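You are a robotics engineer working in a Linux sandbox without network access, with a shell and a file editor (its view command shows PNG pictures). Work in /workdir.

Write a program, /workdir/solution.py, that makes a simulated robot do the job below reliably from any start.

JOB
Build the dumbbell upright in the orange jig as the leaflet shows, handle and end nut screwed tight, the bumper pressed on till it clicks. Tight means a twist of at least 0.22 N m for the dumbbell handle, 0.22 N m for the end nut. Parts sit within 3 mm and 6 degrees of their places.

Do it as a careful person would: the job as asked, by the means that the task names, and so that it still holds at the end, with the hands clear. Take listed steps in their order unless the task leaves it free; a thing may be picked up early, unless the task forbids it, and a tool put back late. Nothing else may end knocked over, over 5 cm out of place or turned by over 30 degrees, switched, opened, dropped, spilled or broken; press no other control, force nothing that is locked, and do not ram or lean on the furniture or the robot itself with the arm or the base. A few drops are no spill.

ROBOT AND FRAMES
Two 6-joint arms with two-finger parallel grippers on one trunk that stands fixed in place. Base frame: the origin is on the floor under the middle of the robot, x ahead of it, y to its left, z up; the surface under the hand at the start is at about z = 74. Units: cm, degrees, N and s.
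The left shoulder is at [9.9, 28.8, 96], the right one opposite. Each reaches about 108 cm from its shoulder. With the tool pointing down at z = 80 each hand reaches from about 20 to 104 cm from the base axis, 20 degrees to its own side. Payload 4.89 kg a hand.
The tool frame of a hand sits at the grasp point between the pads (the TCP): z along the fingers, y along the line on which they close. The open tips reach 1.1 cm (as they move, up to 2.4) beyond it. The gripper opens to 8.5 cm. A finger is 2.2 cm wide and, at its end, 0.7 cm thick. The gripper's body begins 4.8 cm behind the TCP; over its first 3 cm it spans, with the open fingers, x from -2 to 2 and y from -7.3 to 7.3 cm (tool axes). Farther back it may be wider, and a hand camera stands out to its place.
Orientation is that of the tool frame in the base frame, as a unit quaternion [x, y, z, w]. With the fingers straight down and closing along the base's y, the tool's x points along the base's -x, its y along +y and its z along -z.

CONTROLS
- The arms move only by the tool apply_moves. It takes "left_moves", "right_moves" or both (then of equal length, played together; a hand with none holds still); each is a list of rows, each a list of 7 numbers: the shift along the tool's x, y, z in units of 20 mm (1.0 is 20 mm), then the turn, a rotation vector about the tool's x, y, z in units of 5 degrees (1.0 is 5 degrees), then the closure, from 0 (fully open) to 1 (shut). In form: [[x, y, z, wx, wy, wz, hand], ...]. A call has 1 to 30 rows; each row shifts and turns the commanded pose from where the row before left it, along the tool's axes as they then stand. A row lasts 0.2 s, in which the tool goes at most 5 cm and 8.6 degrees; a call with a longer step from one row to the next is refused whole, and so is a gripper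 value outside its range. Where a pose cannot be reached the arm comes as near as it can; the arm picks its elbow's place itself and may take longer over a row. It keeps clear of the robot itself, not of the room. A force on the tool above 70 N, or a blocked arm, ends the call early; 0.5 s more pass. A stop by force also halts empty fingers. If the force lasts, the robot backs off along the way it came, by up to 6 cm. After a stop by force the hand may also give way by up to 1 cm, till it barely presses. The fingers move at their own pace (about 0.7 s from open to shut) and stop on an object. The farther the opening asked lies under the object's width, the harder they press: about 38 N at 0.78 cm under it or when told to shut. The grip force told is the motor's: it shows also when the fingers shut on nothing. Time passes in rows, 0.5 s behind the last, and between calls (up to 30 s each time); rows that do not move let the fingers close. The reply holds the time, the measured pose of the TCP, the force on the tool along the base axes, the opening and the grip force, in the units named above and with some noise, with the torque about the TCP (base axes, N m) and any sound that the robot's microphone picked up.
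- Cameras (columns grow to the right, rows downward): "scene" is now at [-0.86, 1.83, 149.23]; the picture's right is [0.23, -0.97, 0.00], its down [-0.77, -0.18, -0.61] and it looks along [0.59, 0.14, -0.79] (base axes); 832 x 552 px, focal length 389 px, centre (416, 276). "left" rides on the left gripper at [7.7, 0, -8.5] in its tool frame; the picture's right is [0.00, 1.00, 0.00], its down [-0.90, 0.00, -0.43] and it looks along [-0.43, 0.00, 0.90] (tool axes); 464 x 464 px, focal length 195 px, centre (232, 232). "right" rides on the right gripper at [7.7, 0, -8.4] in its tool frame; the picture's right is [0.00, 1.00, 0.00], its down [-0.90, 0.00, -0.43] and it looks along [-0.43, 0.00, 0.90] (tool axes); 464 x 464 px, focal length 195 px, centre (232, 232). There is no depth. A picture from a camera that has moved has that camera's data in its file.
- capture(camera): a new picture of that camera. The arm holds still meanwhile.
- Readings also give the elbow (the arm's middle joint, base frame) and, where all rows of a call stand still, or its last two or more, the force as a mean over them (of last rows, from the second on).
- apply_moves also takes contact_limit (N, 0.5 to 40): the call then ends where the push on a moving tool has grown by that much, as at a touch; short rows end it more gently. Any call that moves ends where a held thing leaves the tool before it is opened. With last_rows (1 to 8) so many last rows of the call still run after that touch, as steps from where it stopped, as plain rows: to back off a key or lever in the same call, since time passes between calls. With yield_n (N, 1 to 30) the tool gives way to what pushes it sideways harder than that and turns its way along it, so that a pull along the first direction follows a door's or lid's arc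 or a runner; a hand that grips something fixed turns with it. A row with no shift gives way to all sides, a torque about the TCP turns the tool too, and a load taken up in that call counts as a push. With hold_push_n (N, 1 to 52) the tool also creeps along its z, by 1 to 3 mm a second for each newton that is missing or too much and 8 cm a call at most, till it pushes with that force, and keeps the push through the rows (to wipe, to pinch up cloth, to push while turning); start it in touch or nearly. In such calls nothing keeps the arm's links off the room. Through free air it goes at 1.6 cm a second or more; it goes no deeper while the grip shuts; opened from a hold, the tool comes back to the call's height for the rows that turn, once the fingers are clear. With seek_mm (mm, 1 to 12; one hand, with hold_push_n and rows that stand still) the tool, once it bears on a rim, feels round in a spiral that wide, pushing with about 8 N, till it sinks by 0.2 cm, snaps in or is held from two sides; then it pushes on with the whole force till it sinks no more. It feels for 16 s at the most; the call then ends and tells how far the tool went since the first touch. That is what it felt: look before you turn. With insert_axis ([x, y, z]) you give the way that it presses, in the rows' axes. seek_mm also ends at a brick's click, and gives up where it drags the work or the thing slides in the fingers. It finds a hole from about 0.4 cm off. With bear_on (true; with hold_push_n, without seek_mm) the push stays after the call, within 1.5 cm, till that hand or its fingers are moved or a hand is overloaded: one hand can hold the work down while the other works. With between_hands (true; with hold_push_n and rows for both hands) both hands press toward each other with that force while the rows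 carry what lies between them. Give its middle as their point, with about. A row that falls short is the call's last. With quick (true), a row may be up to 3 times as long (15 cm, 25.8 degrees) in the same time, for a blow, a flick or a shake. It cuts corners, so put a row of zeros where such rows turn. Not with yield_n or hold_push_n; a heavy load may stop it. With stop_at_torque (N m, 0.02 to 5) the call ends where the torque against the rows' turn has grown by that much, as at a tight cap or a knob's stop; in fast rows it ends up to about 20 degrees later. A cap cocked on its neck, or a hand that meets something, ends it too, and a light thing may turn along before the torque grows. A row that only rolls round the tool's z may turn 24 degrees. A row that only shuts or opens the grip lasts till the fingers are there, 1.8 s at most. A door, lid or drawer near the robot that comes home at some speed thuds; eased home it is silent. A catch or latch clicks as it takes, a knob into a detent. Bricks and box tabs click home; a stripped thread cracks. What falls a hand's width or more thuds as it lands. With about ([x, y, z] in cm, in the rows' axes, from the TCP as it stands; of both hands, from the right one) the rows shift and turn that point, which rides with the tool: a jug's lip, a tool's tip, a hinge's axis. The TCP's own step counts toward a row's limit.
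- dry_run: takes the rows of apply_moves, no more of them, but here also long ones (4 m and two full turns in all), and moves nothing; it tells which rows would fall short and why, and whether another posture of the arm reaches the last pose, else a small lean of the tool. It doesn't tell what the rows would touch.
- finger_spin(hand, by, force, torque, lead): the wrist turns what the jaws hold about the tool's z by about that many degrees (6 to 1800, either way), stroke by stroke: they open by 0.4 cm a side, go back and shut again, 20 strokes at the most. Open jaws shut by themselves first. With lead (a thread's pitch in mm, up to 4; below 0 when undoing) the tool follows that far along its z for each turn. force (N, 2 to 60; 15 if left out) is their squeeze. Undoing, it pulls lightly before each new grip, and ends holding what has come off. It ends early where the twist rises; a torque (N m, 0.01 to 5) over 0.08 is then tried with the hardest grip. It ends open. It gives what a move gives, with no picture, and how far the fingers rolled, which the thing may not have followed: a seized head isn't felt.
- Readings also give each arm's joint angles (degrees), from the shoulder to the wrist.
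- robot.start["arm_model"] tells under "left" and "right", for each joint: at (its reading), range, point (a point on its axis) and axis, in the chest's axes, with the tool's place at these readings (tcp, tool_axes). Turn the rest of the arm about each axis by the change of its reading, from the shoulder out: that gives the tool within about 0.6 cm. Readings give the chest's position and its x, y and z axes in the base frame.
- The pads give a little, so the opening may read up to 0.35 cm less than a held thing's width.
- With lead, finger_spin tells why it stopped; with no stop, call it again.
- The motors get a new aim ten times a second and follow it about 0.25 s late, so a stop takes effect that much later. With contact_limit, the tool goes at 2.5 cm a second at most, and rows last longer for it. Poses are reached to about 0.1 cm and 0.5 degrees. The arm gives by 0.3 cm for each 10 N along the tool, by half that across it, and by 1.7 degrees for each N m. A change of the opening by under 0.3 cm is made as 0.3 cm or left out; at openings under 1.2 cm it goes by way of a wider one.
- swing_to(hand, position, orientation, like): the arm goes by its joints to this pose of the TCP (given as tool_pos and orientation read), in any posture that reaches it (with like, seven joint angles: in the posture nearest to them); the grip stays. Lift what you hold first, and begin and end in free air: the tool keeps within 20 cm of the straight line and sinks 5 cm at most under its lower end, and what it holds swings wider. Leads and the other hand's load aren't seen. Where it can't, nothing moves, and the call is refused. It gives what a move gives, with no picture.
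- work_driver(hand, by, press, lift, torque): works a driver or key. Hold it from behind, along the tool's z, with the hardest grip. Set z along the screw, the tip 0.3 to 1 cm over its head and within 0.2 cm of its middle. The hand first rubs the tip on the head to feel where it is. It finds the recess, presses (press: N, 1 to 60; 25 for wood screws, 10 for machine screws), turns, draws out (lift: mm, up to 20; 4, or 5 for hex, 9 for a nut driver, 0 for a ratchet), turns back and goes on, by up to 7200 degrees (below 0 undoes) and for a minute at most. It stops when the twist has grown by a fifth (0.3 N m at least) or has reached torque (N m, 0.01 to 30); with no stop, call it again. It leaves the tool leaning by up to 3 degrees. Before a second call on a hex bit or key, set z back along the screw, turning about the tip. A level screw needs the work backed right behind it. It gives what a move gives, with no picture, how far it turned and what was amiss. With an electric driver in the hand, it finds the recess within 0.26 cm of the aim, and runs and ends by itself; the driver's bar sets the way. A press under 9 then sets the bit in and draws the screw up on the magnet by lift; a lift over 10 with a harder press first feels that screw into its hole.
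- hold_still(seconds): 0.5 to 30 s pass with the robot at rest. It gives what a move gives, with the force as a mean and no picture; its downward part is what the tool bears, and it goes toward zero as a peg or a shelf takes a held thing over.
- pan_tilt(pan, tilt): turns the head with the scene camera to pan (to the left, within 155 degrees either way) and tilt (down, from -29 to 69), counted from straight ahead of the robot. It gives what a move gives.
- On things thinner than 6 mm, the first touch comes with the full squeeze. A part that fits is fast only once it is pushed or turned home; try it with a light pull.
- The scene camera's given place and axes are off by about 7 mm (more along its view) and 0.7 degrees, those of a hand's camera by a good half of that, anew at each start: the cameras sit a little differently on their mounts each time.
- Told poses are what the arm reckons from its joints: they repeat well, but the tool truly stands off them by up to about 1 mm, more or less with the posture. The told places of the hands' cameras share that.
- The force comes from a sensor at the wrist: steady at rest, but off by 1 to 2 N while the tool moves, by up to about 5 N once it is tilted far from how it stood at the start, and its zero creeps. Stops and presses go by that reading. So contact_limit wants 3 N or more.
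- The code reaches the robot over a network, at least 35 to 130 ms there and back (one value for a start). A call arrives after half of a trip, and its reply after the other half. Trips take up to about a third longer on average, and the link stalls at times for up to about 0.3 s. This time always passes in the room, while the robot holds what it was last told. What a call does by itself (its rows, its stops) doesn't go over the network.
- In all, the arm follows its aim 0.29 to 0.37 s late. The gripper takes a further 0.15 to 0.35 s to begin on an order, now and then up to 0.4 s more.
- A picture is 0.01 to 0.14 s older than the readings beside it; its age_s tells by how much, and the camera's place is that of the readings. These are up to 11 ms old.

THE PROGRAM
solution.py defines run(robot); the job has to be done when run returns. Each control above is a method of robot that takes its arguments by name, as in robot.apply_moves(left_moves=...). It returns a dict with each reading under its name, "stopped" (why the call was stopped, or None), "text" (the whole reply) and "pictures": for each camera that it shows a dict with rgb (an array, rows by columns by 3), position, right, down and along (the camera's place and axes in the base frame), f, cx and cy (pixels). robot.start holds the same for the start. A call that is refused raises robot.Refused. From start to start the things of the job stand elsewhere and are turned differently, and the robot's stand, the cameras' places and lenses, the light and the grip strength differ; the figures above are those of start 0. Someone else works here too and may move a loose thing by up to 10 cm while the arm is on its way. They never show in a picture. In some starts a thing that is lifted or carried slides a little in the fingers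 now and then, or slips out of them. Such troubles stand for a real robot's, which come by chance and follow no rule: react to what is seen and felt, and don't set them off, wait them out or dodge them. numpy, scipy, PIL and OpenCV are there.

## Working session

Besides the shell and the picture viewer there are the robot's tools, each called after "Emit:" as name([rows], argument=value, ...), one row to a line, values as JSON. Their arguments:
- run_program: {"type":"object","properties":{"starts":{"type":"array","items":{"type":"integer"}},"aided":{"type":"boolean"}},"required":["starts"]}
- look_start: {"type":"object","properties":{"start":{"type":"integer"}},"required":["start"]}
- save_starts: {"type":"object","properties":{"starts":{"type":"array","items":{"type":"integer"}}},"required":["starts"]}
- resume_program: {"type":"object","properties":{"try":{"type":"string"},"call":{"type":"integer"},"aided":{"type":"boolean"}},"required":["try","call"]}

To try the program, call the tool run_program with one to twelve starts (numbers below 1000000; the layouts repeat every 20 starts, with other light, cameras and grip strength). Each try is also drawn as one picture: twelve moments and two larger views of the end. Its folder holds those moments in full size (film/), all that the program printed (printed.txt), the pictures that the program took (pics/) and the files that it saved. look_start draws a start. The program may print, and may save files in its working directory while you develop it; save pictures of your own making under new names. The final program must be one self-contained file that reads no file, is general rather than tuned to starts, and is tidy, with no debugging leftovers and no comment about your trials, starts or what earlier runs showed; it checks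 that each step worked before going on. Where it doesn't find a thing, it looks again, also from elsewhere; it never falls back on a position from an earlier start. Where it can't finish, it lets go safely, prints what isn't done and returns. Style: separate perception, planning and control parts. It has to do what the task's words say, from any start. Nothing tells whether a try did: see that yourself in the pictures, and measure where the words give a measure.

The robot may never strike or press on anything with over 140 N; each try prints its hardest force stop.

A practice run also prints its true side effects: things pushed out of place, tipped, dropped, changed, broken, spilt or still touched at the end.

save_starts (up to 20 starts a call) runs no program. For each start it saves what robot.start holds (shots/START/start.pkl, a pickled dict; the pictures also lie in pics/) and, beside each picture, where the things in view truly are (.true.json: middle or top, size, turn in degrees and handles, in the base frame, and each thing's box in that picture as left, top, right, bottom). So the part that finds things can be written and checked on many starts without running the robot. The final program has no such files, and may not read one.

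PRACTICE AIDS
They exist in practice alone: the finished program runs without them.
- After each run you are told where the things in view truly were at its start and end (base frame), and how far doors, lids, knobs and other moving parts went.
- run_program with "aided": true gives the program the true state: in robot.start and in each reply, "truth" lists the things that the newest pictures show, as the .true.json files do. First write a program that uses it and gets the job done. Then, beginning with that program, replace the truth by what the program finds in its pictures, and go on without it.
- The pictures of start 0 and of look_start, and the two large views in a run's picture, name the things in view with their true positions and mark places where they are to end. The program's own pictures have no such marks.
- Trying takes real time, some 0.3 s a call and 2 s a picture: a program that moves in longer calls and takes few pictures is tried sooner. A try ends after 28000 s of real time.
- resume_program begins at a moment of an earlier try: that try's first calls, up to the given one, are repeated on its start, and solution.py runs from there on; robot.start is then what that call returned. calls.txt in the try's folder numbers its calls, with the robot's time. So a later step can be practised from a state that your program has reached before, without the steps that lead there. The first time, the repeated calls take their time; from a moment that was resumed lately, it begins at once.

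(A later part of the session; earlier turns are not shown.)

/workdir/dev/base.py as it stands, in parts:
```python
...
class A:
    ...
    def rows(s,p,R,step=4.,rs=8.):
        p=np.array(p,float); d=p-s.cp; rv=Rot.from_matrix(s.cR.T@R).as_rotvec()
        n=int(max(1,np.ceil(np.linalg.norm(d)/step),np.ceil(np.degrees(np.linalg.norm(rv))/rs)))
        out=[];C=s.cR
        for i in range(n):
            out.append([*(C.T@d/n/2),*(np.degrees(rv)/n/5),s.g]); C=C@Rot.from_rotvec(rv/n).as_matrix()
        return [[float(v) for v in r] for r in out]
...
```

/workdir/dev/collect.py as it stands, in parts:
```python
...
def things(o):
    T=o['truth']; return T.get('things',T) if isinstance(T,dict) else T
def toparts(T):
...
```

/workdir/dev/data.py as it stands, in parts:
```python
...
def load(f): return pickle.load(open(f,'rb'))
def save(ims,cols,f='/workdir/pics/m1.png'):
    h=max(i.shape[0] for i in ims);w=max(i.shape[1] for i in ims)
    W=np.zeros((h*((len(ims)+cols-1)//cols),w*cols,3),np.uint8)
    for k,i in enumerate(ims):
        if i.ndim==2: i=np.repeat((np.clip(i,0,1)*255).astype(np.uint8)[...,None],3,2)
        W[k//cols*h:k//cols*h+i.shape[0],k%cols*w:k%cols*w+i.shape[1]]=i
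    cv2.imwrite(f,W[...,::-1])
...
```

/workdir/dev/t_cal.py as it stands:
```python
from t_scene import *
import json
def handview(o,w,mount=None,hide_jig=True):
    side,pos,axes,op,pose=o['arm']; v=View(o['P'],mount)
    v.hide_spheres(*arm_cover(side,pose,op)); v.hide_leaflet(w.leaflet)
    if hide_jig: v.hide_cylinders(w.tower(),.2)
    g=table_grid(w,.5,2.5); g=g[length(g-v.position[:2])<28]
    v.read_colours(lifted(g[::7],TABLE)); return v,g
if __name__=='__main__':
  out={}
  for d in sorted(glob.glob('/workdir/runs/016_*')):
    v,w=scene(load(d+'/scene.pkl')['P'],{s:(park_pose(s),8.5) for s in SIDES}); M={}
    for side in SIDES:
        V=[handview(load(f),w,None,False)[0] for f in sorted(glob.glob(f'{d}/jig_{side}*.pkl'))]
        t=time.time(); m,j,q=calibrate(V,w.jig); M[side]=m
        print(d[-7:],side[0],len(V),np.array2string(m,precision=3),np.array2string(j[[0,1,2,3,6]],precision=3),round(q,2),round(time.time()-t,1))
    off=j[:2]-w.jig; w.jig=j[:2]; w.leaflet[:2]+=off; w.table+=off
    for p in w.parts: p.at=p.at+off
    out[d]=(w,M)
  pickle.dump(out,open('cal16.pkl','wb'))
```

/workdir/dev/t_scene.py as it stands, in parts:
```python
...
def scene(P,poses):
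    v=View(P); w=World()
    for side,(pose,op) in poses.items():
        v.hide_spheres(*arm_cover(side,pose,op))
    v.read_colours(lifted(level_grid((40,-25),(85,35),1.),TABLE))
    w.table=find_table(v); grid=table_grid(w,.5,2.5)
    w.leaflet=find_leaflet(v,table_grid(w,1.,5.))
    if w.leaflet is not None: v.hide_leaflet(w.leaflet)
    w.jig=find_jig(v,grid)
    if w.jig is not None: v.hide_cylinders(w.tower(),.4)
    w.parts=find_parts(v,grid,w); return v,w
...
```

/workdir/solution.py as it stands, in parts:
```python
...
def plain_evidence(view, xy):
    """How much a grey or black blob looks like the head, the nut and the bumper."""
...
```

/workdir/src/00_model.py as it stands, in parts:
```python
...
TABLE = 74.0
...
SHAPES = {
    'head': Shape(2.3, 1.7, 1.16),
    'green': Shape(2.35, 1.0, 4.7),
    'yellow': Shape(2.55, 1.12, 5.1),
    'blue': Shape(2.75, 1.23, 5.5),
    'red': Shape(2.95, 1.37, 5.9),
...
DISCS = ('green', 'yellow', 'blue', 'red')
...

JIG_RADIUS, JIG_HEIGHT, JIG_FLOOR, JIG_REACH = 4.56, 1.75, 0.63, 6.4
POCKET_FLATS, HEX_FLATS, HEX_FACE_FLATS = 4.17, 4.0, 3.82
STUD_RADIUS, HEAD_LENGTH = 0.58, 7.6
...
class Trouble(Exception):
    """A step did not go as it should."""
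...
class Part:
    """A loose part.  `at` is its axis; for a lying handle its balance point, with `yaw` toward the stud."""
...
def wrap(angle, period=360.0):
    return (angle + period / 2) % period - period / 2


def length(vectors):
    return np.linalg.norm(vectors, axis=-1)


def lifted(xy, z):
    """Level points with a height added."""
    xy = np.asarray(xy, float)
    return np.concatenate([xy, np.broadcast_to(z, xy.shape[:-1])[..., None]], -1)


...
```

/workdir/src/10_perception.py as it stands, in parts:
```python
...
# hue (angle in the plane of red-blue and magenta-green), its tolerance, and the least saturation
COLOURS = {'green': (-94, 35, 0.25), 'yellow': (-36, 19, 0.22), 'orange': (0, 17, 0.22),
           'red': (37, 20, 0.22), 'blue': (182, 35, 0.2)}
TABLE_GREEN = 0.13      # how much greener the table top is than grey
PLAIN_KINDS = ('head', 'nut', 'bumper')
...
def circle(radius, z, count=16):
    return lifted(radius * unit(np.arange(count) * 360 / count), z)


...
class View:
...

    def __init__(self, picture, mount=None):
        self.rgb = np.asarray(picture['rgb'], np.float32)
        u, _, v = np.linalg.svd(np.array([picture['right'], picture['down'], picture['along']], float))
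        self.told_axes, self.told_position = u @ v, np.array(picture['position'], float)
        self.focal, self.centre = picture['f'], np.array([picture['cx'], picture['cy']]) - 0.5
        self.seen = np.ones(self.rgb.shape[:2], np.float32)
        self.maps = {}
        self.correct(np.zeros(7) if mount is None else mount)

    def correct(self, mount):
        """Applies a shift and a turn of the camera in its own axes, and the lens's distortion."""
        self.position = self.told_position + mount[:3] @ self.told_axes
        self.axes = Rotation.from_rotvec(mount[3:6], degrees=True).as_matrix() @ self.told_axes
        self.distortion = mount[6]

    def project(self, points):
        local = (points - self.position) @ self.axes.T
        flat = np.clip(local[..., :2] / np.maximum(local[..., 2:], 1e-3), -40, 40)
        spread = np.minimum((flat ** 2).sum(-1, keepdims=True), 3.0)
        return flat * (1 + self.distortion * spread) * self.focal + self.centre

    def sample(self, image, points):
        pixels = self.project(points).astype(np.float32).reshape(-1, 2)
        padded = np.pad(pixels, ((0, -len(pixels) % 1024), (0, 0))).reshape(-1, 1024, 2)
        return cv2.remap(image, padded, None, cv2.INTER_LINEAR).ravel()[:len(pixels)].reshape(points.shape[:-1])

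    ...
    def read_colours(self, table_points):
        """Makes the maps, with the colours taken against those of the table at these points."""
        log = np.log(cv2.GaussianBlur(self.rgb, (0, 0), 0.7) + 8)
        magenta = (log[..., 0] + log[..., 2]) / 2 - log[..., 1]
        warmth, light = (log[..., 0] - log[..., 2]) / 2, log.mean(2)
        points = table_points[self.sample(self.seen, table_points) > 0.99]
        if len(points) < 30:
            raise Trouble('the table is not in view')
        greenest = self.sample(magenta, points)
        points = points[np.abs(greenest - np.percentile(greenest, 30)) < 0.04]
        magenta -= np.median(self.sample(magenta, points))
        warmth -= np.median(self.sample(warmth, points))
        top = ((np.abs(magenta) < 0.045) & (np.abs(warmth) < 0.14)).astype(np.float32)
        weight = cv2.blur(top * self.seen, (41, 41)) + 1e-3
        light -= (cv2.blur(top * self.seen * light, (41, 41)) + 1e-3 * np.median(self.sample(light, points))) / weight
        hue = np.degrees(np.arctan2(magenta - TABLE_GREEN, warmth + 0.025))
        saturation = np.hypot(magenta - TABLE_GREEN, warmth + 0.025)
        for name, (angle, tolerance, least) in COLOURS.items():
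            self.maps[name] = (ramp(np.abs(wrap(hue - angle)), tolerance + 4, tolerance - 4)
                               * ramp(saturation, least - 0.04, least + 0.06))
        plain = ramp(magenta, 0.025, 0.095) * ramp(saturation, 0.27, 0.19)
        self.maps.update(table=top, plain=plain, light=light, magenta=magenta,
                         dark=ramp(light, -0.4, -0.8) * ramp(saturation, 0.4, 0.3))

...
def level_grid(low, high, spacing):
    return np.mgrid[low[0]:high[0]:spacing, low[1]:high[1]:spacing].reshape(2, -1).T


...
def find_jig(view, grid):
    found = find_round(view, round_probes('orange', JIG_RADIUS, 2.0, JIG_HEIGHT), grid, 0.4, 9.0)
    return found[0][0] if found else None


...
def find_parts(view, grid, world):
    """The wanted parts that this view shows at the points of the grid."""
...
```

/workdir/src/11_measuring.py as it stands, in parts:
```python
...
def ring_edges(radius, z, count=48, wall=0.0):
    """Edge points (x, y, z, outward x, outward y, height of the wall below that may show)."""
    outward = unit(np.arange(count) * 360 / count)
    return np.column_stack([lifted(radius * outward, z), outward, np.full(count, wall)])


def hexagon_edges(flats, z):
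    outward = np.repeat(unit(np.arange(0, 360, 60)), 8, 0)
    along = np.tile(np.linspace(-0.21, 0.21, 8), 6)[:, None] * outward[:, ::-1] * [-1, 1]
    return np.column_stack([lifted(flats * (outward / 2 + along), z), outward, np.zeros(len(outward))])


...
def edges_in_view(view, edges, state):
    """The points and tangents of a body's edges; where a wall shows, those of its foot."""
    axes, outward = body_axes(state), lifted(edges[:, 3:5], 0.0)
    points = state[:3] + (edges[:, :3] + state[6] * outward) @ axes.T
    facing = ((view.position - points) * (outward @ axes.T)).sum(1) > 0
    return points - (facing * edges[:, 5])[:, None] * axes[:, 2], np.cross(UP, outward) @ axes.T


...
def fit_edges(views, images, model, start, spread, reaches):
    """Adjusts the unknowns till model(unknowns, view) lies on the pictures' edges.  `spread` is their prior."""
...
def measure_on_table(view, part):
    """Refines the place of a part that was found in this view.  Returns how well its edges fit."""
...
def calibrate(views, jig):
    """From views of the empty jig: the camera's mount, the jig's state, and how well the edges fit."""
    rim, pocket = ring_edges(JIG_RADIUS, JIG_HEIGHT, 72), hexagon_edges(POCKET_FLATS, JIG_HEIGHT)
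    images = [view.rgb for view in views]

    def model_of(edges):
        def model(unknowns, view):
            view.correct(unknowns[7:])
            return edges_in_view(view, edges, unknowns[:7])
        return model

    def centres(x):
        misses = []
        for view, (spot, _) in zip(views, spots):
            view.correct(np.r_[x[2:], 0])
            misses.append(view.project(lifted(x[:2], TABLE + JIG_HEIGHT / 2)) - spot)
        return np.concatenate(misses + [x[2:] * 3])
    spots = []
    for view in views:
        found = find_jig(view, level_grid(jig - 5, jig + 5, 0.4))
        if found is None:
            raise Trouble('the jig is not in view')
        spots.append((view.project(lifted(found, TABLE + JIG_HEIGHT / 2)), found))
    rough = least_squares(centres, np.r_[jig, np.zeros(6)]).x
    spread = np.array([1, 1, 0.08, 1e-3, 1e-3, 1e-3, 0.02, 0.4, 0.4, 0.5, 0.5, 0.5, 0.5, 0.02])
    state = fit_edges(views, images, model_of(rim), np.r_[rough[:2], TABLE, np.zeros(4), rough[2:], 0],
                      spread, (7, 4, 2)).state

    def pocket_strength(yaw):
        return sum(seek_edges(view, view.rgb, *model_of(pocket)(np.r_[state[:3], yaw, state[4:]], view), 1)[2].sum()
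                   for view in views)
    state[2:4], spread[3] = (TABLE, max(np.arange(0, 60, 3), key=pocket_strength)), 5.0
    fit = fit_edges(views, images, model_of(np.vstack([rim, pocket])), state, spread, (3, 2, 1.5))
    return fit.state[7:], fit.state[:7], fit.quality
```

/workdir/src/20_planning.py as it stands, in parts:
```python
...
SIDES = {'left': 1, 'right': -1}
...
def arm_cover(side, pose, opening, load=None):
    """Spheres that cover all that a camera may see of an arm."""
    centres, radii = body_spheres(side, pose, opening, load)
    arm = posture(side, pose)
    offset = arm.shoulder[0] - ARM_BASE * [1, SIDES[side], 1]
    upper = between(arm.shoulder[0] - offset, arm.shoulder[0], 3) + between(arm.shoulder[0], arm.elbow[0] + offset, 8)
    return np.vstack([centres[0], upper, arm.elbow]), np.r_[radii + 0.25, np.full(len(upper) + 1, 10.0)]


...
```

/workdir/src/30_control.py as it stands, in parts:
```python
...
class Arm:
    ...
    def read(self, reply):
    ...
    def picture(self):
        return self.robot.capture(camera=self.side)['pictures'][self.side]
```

View /workdir/pics/m1.png

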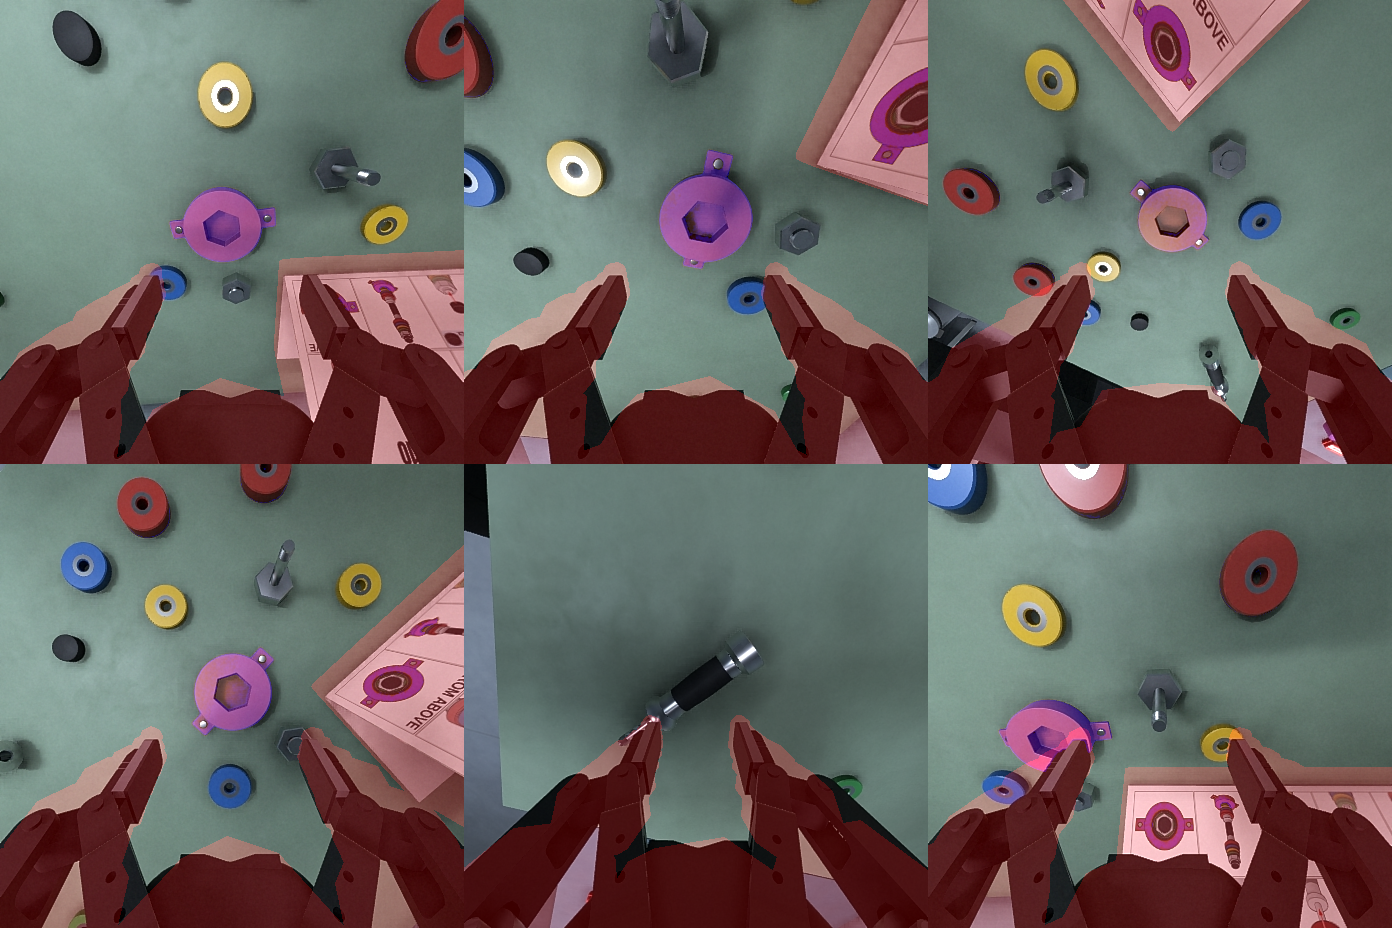

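```bash
cd /workdir; python - <<'E'
s=open('/workdir/src/20_planning.py').read()
s=s.replace("np.r_[radii + 0.25, np.full(len(upper) + 1, 10.0)]","np.r_[radii * 1.3 + 0.1, np.full(len(upper) + 1, 10.0)]")
open('/workdir/src/20_planning.py','w').write(s)
s=open('/workdir/src/10_perception.py').read()
s=s.replace("""'yellow': (-36, 19, 0.22), 'orange': (0, 17, 0.22),
           'red': (37, 20, 0.22), 'blue': (182, 35, 0.2)}""","""'yellow': (-36, 19, 0.2), 'orange': (0, 17, 0.14),
           'red': (37, 20, 0.14), 'blue': (182, 35, 0.16)}""")
s=s.replace("self.maps.update(table=top,","self.hs=(hue,saturation);self.maps.update(table=top,")
open('/workdir/src/10_perception.py','w').write(s)
s=open('/workdir/src/11_measuring.py').read()
a=s.index("    rim, pocket = ring_edges(JIG"); b=s.index("    rough = least")
s=s[:a]+'''    rim, pocket = ring_edges(JIG_RADIUS, JIG_HEIGHT, 72), hexagon_edges(POCKET_FLATS, JIG_HEIGHT)
    spots = [(view, find_jig(view, level_grid(jig - 5, jig + 5, 0.4))) for view in views]
    spots = [(view, view.project(lifted(xy, TABLE + JIG_HEIGHT / 2))) for view, xy in spots if xy is not None]
    if len(spots) < 4:
        raise Trouble('the jig is not in view')
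    views = [view for view, _ in spots]
    images = [view.rgb for view in views]

    def model_of(edges):
        def model(unknowns, view):
            view.correct(unknowns[7:])
            return edges_in_view(view, edges, unknowns[:7])
        return model

    def centres(x):
        for view in views:
            view.correct(np.r_[x[2:], 0])
        return np.concatenate([view.project(lifted(x[:2], TABLE + JIG_HEIGHT / 2)) - spot for view, spot in spots]
                              + [3 * x[2:]])
'''+s[b:].replace("np.r_[jig, np.zeros(6)]).x","np.r_[jig, np.zeros(6)], loss='soft_l1').x")
open('/workdir/src/11_measuring.py','w').write(s)
E
cd dev; python t_cal.py; cat > t4.py <<'E'
from t_cal import *
C=load('cal16.pkl'); S={}
for d,(w,M) in C.items():
    for f in glob.glob(d+'/jig*.pkl')+glob.glob(d+'/look*.pkl'):
        o=load(f); v,g=handview(o,w,M[o['arm'][0]],False)
        for p in toparts(things(o))[0]+[Part('orange',w.jig)]:
            if p.kind in COLOURS or p.kind in PLAIN_KINDS:
                P=(circle(3.3,75.75) if p.kind=='orange' else circle(1.85 if p.kind in DISCS else 1.3,74+SHAPES[p.kind].height))+[*p.at,0]
                if v.sample(v.seen,P).min()>.99: S.setdefault(p.kind,[]).append([np.median(wrap(v.sample(v.hs[0],P)-COLOURS.get(p.kind,[0])[0])),np.median(v.sample(v.hs[1],P)),np.median(v.sample(v.maps['light'],P))])
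for k,a in S.items():
    a=np.array(a); print(k,len(a),*[np.percentile(a[:,i],[0,2,10,50,90,98,100]) for i in range(3)])
E
python t4.py
```

```text
start20 l 8 [ 0.055 -0.58   0.035  0.286 -0.05  -0.186 -0.011] [67.77  18.787 74.194 29.965  0.012] 0.98 0.5
start20 r 5 [-0.194 -0.067  0.204 -0.267 -0.091  0.485 -0.036] [67.782 18.804 74.184 30.285 -0.002] 0.99 0.3
start28 l 8 [ 0.682 -0.195 -0.874 -0.391 -0.129  0.254  0.003] [62.821 18.855 74.167 30.133 -0.   ] 0.97 0.4
start28 r 6 [ 0.045 -0.439  0.092 -0.101  0.149 -0.551 -0.024] [62.788 18.864 74.278 29.692  0.001] 0.98 0.4
start29 l 8 [ 0.091 -0.194  0.037  0.158  0.128 -0.518 -0.011] [57.708 -1.166 74.188 29.841  0.019] 0.98 0.5
start29 r 8 [ 0.266 -0.121  0.231  0.182  0.167 -0.414 -0.002] [57.782 -1.099 74.312 30.108  0.018] 0.96 0.5
start35 l 8 [-0.041  0.004 -0.371  0.455 -0.033 -0.229 -0.004] [57.683 18.788 74.113 29.853  0.01 ] 0.98 0.4
start35 r 6 [-0.103  0.029  0.102  0.328  0.061 -0.374 -0.01 ] [57.717 18.8   74.05  30.14   0.003] 0.97 0.3
start38 l 7 [ 0.251 -0.252  0.056  0.022  0.607  0.044 -0.004] [67.811 -1.188 74.185 30.193 -0.004] 0.98 0.4
start38 r 8 [ 0.057 -0.357  0.103  0.056  0.784 -0.181 -0.018] [67.812 -1.186 74.172 29.684 -0.   ] 0.98 0.4
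start43 l 8 [-0.258 -0.268 -0.398 -0.071 -0.362 -0.089 -0.   ] [67.767  3.791 74.193 30.193  0.007] 0.99 0.5
start43 r 8 [ 0.346 -0.518  0.387 -0.024  0.573 -0.014  0.001] [67.796  3.79  74.135 29.75   0.009] 0.97 0.5
head 64 [-169.32 -164.1  -161.01  -87.45   66.59   86.12  111.53] [0.01 0.01 0.02 0.03 0.05 0.07 0.09] [-0.46 -0.42 -0.33 -0.14  0.54  0.86  1.01]
red 142 [-0.88 -0.55 -0.01  1.    2.11  2.9   4.09] [0.31 0.45 0.59 0.7  0.73 0.75 0.76] [-0.44 -0.39 -0.35 -0.28 -0.11  0.06  0.22]
blue 124 [-22.15 -15.33 -10.81  -0.67   1.25   1.92   2.04] [0.16 0.22 0.32 0.48 0.53 0.54 0.55] [-0.33 -0.29 -0.24 -0.17  0.02  0.22  0.29]
yellow 102 [ 1.01  1.2   1.62  2.78  6.17  9.85 13.84] [0.22 0.37 0.53 0.76 0.86 0.92 0.92] [-0.    0.    0.03  0.09  0.29  0.39  0.53]
nut 59 [-163.34 -161.03 -157.75 -114.2   117.37  156.21  159.93] [0.01 0.01 0.01 0.03 0.05 0.05 0.05] [-0.45 -0.43 -0.29 -0.07  0.81  1.11  1.17]
orange 99 [-0.54  0.02  1.54  9.43 16.53 19.32 20.62] [0.37 0.37 0.42 0.56 0.7  0.73 0.73] [-0.25 -0.22 -0.16 -0.02  0.17  0.23  0.25]
bumper 74 [-102.72 -101.19  -82.67   -7.26   85.68  101.89  140.09] [0.01 0.01 0.01 0.02 0.03 0.06 0.07] [-0.94 -0.9  -0.87 -0.75 -0.68 -0.64 -0.59]
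green 100 [-3.86 -2.35 -1.69 -0.24  1.83  3.52  6.98] [0.14 0.24 0.28 0.52 0.61 0.64 0.65] [-0.35 -0.33 -0.29 -0.19  0.12  0.2   0.27]
```

```bash
cd /workdir; python - <<'E'
s=open('/workdir/src/10_perception.py').read()
a=s.index("COLOURS = {"); b=s.index("TABLE_GREEN =")
s=s[:a]+"""COLOURS = {'green': (-94, 25, 0.2), 'yellow': (-34, 20, 0.2), 'orange': (8, 20, 0.22),
           'red': (41, 12, 0.2), 'blue': (175, 35, 0.15)}
"""+s[b:]
open('/workdir/src/10_perception.py','w').write(s)
E
cd dev; cat > t5.py <<'E'
from t_cal import *
C=load('cal16.pkl'); rows=[]
for d,(w,M) in C.items():
  for side in SIDES:
    O=[load(f) for f in sorted(glob.glob(f'{d}/jig_{side}*.pkl'))]
    V=[handview(o,w,M[side],False)[0] for o in O]
    if len(V)<7: continue
    T=[p for p in toparts(things(O[0]))[0] if p.kind in DISCS and length(p.at-w.jig)<22][:4]
    def model(u,view):
        view.correct(u[:7]); out=[edges_in_view(view,ring_edges(u[10],u[9],72),np.r_[u[7:9],74,0,0,0,0]),edges_in_view(view,hexagon_edges(u[12],u[11]),np.r_[u[7:9],74,30,0,0,0])]
        for i,p in enumerate(T): out.append(edges_in_view(view,ring_edges(1.25,SHAPES[p.kind].height,32),np.r_[u[14+2*i:16+2*i],74+u[13],0,0,0,0]))
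        return np.vstack([o[0] for o in out]),np.vstack([o[1] for o in out])
    st=np.r_[M[side],w.jig,1.9,4.56,1.9,4.17,0,np.ravel([p.at for p in T])]
    f=fit_edges(V,[v.rgb for v in V],model,st,np.r_[np.full(6,.5),.02,np.full(len(st)-7,.5)],(3,2,1.5,1.5))
    print(d[-2:],side[0],np.array2string(f.state[:14],precision=3),round(f.quality,2),np.ravel([f.state[14+2*i:16+2*i]-p.at for i,p in enumerate(T)])); rows.append(f.state[6:14])
print(np.mean(rows,0),np.std(rows,0))
E
python t5.py
```

```text
20 l [ 0.064 -0.545  0.108  0.168 -0.028 -0.2   -0.008 67.764 18.79   1.961  4.548  1.919  4.193  0.   ] 0.97 [ 0.01  0.03 -0.    0.04 -0.03  0.02]
28 l [ 0.647 -0.221 -1.029 -0.264 -0.225  0.225 -0.001 62.814 18.857  1.95   4.589  1.907  4.187  0.051] 0.96 [0.05 0.06 0.05 0.05 0.04 0.11]
29 l [ 0.001 -0.154  0.101  0.022 -0.141 -0.295 -0.    57.718 -1.157  1.944  4.555  1.914  4.209  0.016] 0.98 [-0.11  0.02 -0.06  0.11 -0.08 -0.02 -0.09  0.03]
29 r [ 0.266 -0.098  0.207  0.122  0.182 -0.479  0.003 57.781 -1.1    2.065  4.579  2.043  4.208  0.106] 0.96 [-0.09  0.13  0.01  0.17  0.02  0.08 -0.06  0.09]
35 l [-0.121 -0.004 -0.438  0.486 -0.275 -0.027  0.001 57.684 18.788  1.901  4.575  1.824  4.208 -0.022] 0.96 [-0.15  0.02 -0.11 -0.02 -0.12  0.05 -0.14  0.06]
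38 l [ 0.099 -0.263  0.003  0.072  0.181  0.149  0.002 67.803 -1.179  1.953  4.562  1.933  4.168  0.008] 0.95 [ 0.06 -0.08 -0.02  0.11 -0.01  0.05  0.    0.01]
38 r [-0.025 -0.364  0.133  0.039  0.546 -0.017 -0.001 67.811 -1.191  1.919  4.544  1.878  4.179 -0.046] 0.97 [ 0.04 -0.03 -0.07 -0.    0.01  0.   -0.04 -0.02]
43 l [-0.27  -0.264 -0.425 -0.075 -0.4   -0.084  0.002 67.766  3.795  1.954  4.569  1.932  4.194  0.005] 0.98 [-0.04 -0.01 -0.02  0.    0.01  0.05  0.01 -0.02]
43 r [ 0.307 -0.504  0.423 -0.075  0.466  0.039  0.001 67.795  3.79   1.892  4.56   1.858  4.185 -0.054] 0.98 [-0.02  0.01  0.06 -0.02  0.01  0.05  0.05  0.01]
[-0.   63.88  6.6   1.95  4.56  1.91  4.19  0.01] [0.   4.61 8.84 0.05 0.01 0.06 0.01 0.05]
```

```bash
cd /workdir; python - <<'E'
import re
def sub(f,a,b,n=1):
    s=open('/workdir/src/'+f).read(); assert a in s,(f,a); open('/workdir/src/'+f,'w').write(s.replace(a,b))
sub('00_model.py','4.56, 1.75, 0.63, 6.4','4.56, 1.93, 0.63, 6.5')
sub('00_model.py','= 4.17, 4.0, 3.82','= 4.19, 4.0, 3.82')
sub('10_perception.py','def __init__(self, picture, mount=None):','def __init__(self, picture, mount, offset):')
sub('10_perception.py',"u @ v, np.array(picture['position'], float)","u @ v, np.array(picture['position'], float) + offset")
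sub('10_perception.py','self.correct(np.zeros(7) if mount is None else mount)','self.correct(mount)')
sub('10_perception.py',"in its own axes, and the lens's distortion.","in its own axes.")
sub('10_perception.py',"""mount[3:6], degrees=True).as_matrix() @ self.told_axes
        self.distortion = mount[6]
""","""mount[3:], degrees=True).as_matrix() @ self.told_axes
""")
sub('10_perception.py',"""        flat = np.clip(local[..., :2] / np.maximum(local[..., 2:], 1e-3), -40, 40)
        spread = np.minimum((flat ** 2).sum(-1, keepdims=True), 3.0)
        return flat * (1 + self.distortion * spread) * self.focal + self.centre
""","""        return np.clip(local[..., :2] / np.maximum(local[..., 2:], 1e-3), -40, 40) * self.focal + self.centre
""")
sub('10_perception.py',"self.hs=(hue,saturation);","")
sub('11_measuring.py',"view.correct(np.r_[x[2:], 0])","view.correct(x[2:])")
sub('11_measuring.py',"[1, 1, 0.08, 1e-3, 1e-3, 1e-3, 0.02, 0.4, 0.4, 0.5, 0.5, 0.5, 0.5, 0.02]","[1, 1, 0.1, 1e-3, 1e-3, 1e-3, 0.005, 0.4, 0.4, 0.5, 0.5, 0.5, 0.5]")
sub('11_measuring.py',"np.zeros(4), rough[2:], 0]","np.zeros(4), rough[2:]]")
sub('11_measuring.py',"state[2:4], spread[3] = (TABLE, max(np.arange(0, 60, 3), key=pocket_strength)), 5.0","state[3], spread[3] = max(np.arange(0, 60, 3), key=pocket_strength), 5.0")
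sub('11_measuring.py',"hexagon_edges(POCKET_FLATS, JIG_HEIGHT)","hexagon_edges(POCKET_FLATS, JIG_HEIGHT - 0.03)")
E
cd dev; sed -i 's/v=View(P);/v=View(P,np.zeros(6),0);/' t_scene.py; sed -i "s/v=View(o\['P'\],mount)/v=View(o['P'],np.zeros(6) if mount is None else mount[0],0 if mount is None else mount[1])/; s/M\[side\]=m$/M[side]=(m,np.array([0,0,74-j[2]]))/" t_cal.py; python t_cal.py
cat > t6.py <<'E'
from t_cal import *
C=load('cal16.pkl'); S={}; tt=[]
for d,(w,M) in C.items():
    for f in sorted(glob.glob(d+'/look*.pkl')):
        o=load(f); t=time.time(); v,g=handview(o,w,M[o['arm'][0]]); F=find_parts(v,g,w); tt.append(time.time()-t)
        T=toparts(things(load(d+'/scene.pkl')))[0]; kind=f[:-4].split('_')[-1]
        for p in F:
            q=min((q for q in T if q.kind==p.kind),key=lambda q:length(q.at-p.at))
            if length(q.at-p.at)>1.2: print('WRONG',f[-30:],p.kind,p.at,round(p.score,2),min(T,key=lambda q:length(q.at-p.at)).kind,length(p.at-v.position[:2]).round()); continue
            r=length(q.at-p.at); qu=measure_on_table(v,p); tgt=length(q.at-o['arm'][4][:2])<1
            S.setdefault((p.kind if p.kind not in DISCS else 'disc',bool(tgt)),[]).append([r,length(p.at-q.at),abs(wrap(p.yaw-q.yaw,360 if p.kind=='handle' else 60)),qu,p.score])
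        for q in T:
            if length(q.at-v.position[:2])<20 and v.sample(v.seen,circle(2,75)+[*q.at,0]).min()>.9 and not any(p.kind==q.kind and length(p.at-q.at)<1.2 for p in F): print('MISSED',f[-30:],q.kind,q.at)
for k,a in sorted(S.items()):
    a=np.array(a); print(k,len(a),'rough',np.percentile(a[:,0],[50,100]),'err',np.percentile(a[:,1],[50,90,100]),'yaw',np.percentile(a[:,2],[50,100]),'q',np.percentile(a[:,3],[0,10,50]),'sc',np.percentile(a[:,4],[0,10,50]))
print(np.mean(tt))
E
python t6.py
```

```text
start20 l 8 [ 0.089 -0.533  0.043  0.147  0.048 -0.26 ] [67.763 18.784 74.022 29.879  0.003] 0.98 0.4
start20 r 5 [-0.194 -0.084  0.179 -0.24  -0.085  0.437] [67.779 18.806 74.013 30.241 -0.009] 0.99 0.3
start28 l 8 [ 0.67  -0.232 -0.853 -0.303 -0.167  0.304] [62.826 18.859 73.992 30.171 -0.006] 0.97 0.5
start28 r 6 [ 0.048 -0.416  0.074 -0.179  0.153 -0.52 ] [62.791 18.865 74.094 29.724 -0.004] 0.97 0.4
start29 l 8 [ 0.042 -0.158  0.044  0.041 -0.013 -0.448] [57.709 -1.16  74.009 29.906  0.011] 0.98 0.5
start29 r 8 [ 0.277 -0.119  0.243  0.165  0.206 -0.447] [57.783 -1.097 74.138 30.087  0.009] 0.96 0.4
start35 l 8 [-0.093  0.03  -0.331  0.361 -0.183 -0.152] [57.682 18.793 73.938 29.922 -0.001] 0.98 0.4
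start35 r 6 [-0.103  0.051  0.104  0.252  0.061 -0.364] [57.718 18.801 73.871 30.128 -0.004] 0.98 0.3
start38 l 7 [ 0.162 -0.279  0.041  0.098  0.328  0.249] [67.806 -1.181 74.022 30.329 -0.008] 0.97 0.4
start38 r 8 [ 0.047 -0.34   0.063  0.006  0.748 -0.142] [67.812 -1.188 73.994 29.732 -0.002] 0.98 0.4
start43 l 8 [-0.303 -0.277 -0.371 -0.059 -0.499  0.015] [67.765  3.796 74.023 30.252 -0.002] 0.99 0.4
start43 r 8 [ 0.348 -0.521  0.413 -0.025  0.578 -0.008] [67.796  3.79  73.964 29.784  0.   ] 0.97 0.4
WRONG 16_start20/look_left0_head.pkl nut [46.29 26.77] 0.65 red 10.0
WRONG 16_start20/look_left0_head.pkl bumper [79.19 19.79] 0.65 nut 28.0
WRONG 016_start20/look_left2_red.pkl nut [70.84 29.77] 0.63 head 26.0
WRONG _start20/look_left5_bumper.pkl head [ 50.18 -10.53] 0.64 handle 18.0
WRONG _start20/look_left5_bumper.pkl nut [52.54 -8.03] 0.7 handle 18.0
WRONG 016_start28/look_left3_nut.pkl handle [59.71 -9.15] 0.59 handle 18.0
MISSED 016_start28/look_left3_nut.pkl handle [ 58.16 -11.86]
WRONG _start28/look_left4_bumper.pkl red [62.05 26.76] 0.43 red 7.0
WRONG 6_start28/look_right0_blue.pkl handle [ 59.88 -10.82] 0.75 handle 11.0
MISSED 6_start28/look_right0_blue.pkl handle [ 58.16 -11.86]
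WRONG 16_start29/look_left0_head.pkl handle [19.78  5.15] 0.74 head 21.0
WRONG _start29/look_left1_yellow.pkl nut [32.84 -2.84] 0.53 head 23.0
WRONG start29/look_right3_bumper.pkl blue [ 50.53 -19.2 ] 0.49 blue 19.0
WRONG start29/look_right3_bumper.pkl head [ 53.26 -31.4 ] 0.47 handle 15.0
MISSED start29/look_right3_bumper.pkl handle [ 51.76 -31.56]
WRONG 016_start35/look_left5_nut.pkl handle [45.96 -5.55] 0.75 handle 24.0
WRONG 6_start38/look_right0_blue.pkl handle [ 70.22 -34.11] 0.6 handle 25.0
WRONG 6_start38/look_right1_blue.pkl head [ 65.82 -30.03] 0.46 handle 18.0
WRONG start38/look_right4_bumper.pkl handle [ 28.82 -28.51] 0.67 bumper 14.0
WRONG _start43/look_right0_green.pkl blue [86.85 -8.66] 0.5 blue 18.0
WRONG _start43/look_right0_green.pkl blue [56.52 -5.89] 0.57 blue 27.0
('bumper', False) 11 rough [0.22 0.83] err [0.1  0.18 0.21] yaw [22.81 28.53] q [1. 1. 1.] sc [0.86 0.87 0.95]
('bumper', True) 6 rough [0.15 0.2 ] err [0.09 0.13 0.15] yaw [12.77 28.49] q [1. 1. 1.] sc [0.93 0.93 0.95]
('disc', False) 94 rough [0.18 0.95] err [0.11 0.22 0.73] yaw [17.69 29.98] q [0.33 0.68 0.94] sc [0.63 0.82 0.99]
('disc', True) 22 rough [0.14 0.28] err [0.07 0.13 0.21] yaw [13.83 27.23] q [0.29 0.64 0.86] sc [0.99 0.99 0.99]
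('handle', False) 3 rough [0.32 0.87] err [0.41 0.65 0.71] yaw [ 9.82 11.24] q [0.5  0.56 0.8 ] sc [0.8  0.81 0.84]
('handle', True) 6 rough [0.65 0.92] err [0.46 0.82 0.88] yaw [ 7.98 12.43] q [0.74 0.76 0.85] sc [0.89 0.9  0.93]
('head', False) 8 rough [0.46 0.74] err [0.14 0.19 0.21] yaw [0.97 3.71] q [0.62 0.67 0.84] sc [0.81 0.86 0.91]
('head', True) 6 rough [0.15 0.27] err [0.09 0.15 0.16] yaw [1.27 2.5 ] q [0.65 0.66 0.71] sc [0.71 0.77 0.84]
('nut', False) 11 rough [0.57 0.92] err [0.12 0.19 0.2 ] yaw [0.66 5.22] q [0.46 0.64 0.85] sc [0.76 0.92 0.98]
('nut', True) 6 rough [0.32 0.4 ] err [0.11 0.17 0.19] yaw [0.5  1.75] q [0.67 0.71 0.78] sc [0.95 0.97 0.99]
0.0695463107979816
```

```bash
cd /workdir/dev; cat > t7.py <<'E'
from t_cal import *
import solution as S
C=load('cal16.pkl'); L=[]
def overlay(v,P,sc=5,size=250):
    uv=v.project(P); c=(uv.min(0)+uv.max(0))/2; h=int(max((uv.max(0)-uv.min(0)).max()/2+6,20)); sc=size/(2*h)
    l,t=(c-h).astype(int); M=np.array([[sc,0,(-l+.5)*sc-.5],[0,sc,(-t+.5)*sc-.5]])
    im=cv2.warpAffine(v.rgb,M,(size,size),flags=cv2.INTER_CUBIC).clip(0,255).astype(np.uint8)
    for u in ((uv-[l,t]+.5)*sc-.5).round().astype(int): im[max(u[1],0):u[1]+2,max(u[0],0):u[0]+2]=(0,255,255)
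    return im
last={}
orig=S.fit_edges
def spy(views,images,model,*a):
    f=orig(views,images,model,*a); last['P']=model(f.state,views[0])[0]; last['f']=f; return f
S.fit_edges=spy
if __name__=='__main__':
  for d,(w,M) in C.items():
    for f in sorted(glob.glob(d+'/look*.pkl')):
        o=load(f); v,g=handview(o,w,M[o['arm'][0]]); kind=f[:-4].split('_')[-1]
        p=min((p for p in find_parts(v,g,w) if p.kind==kind),key=lambda p:length(p.at-o['arm'][4][:2]))
        q=measure_on_table(v,p); L.append((kind if kind not in DISCS else 'disc',q,overlay(v,last['P']),last['f'].state[-1],kind))
        if kind in PLAIN_KINDS: print(kind,{k:round(float(x),2) for k,x in plain_evidence(v,p.at).items()},round(last['f'].state[-1],2))
  print([(l[4][0],round(float(l[3]),2),round(float(l[1]),2)) for l in L if l[0] in('disc','handle')])
  save([l[2] for l in L if l[0]=='handle']+[l[2] for l in sorted([l for l in L if l[0]=='disc'],key=lambda l:l[1])[:6]]+[l[2] for l in L if l[0]=='head'][:3]+[l[2] for l in L if l[0]=='nut'][:3],6)
E
python t7.py
```

```text
head {'head': 2.12, 'nut': 0.9, 'bumper': -2.12} -0.01
nut {'head': 0.82, 'nut': 1.2, 'bumper': -0.82} -0.02
bumper {'head': -0.94, 'nut': -0.44, 'bumper': 0.94} -0.03
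head {'head': 2.21, 'nut': 0.86, 'bumper': -2.21} 0.05
nut {'head': 1.23, 'nut': 1.72, 'bumper': -1.23} -0.03
bumper {'head': -0.87, 'nut': -0.37, 'bumper': 0.87} -0.05
head {'head': 2.24, 'nut': 0.86, 'bumper': -2.24} 0.03
nut {'head': 1.3, 'nut': 1.69, 'bumper': -1.3} 0.02
bumper {'head': -0.96, 'nut': -0.46, 'bumper': 0.96} -0.03
head {'head': 2.14, 'nut': 0.73, 'bumper': -2.14} -0.06
nut {'head': 1.41, 'nut': 1.7, 'bumper': -1.41} 0.08
bumper {'head': -0.72, 'nut': -0.49, 'bumper': 0.72} -0.05
head {'head': 2.14, 'nut': 0.74, 'bumper': -2.14} -0.04
nut {'head': 1.26, 'nut': 1.76, 'bumper': -1.26} 0.05
bumper {'head': -1.05, 'nut': -0.55, 'bumper': 1.05} -0.04
head {'head': 2.01, 'nut': 0.66, 'bumper': -2.01} -0.01
bumper {'head': -0.64, 'nut': -0.14, 'bumper': 0.64} -0.05
nut {'head': 1.25, 'nut': 1.75, 'bumper': -1.25} 0.01
[('r', 0.03, 0.97), ('r', 0.03, 0.96), ('b', -0.01, 0.95), ('g', -0.02, 0.96), ('h', 0.03, 0.85), ('r', -0.07, 0.93), ('y', -0.03, 0.75), ('b', 0.56, 0.62), ('h', 0.02, 0.85), ('y', -0.06, 0.8), ('r', 0.01, 1.0), ('r', -0.04, 0.97), ('y', -0.04, 0.8), ('g', -0.01, 0.87), ('h', 0.05, 0.85), ('y', -0.01, 0.81), ('r', -0.04, 0.82), ('r', -0.05, 0.94), ('y', -0.12, 0.8), ('b', -0.05, 0.85), ('h', 0.04, 0.85), ('r', -0.04, 0.97), ('b', -0.05, 0.88), ('b', -0.06, 0.81), ('h', 0.04, 0.78), ('r', 0.92, 0.29), ('g', 1.42, 0.51), ('h', 0.04, 0.74)]
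```

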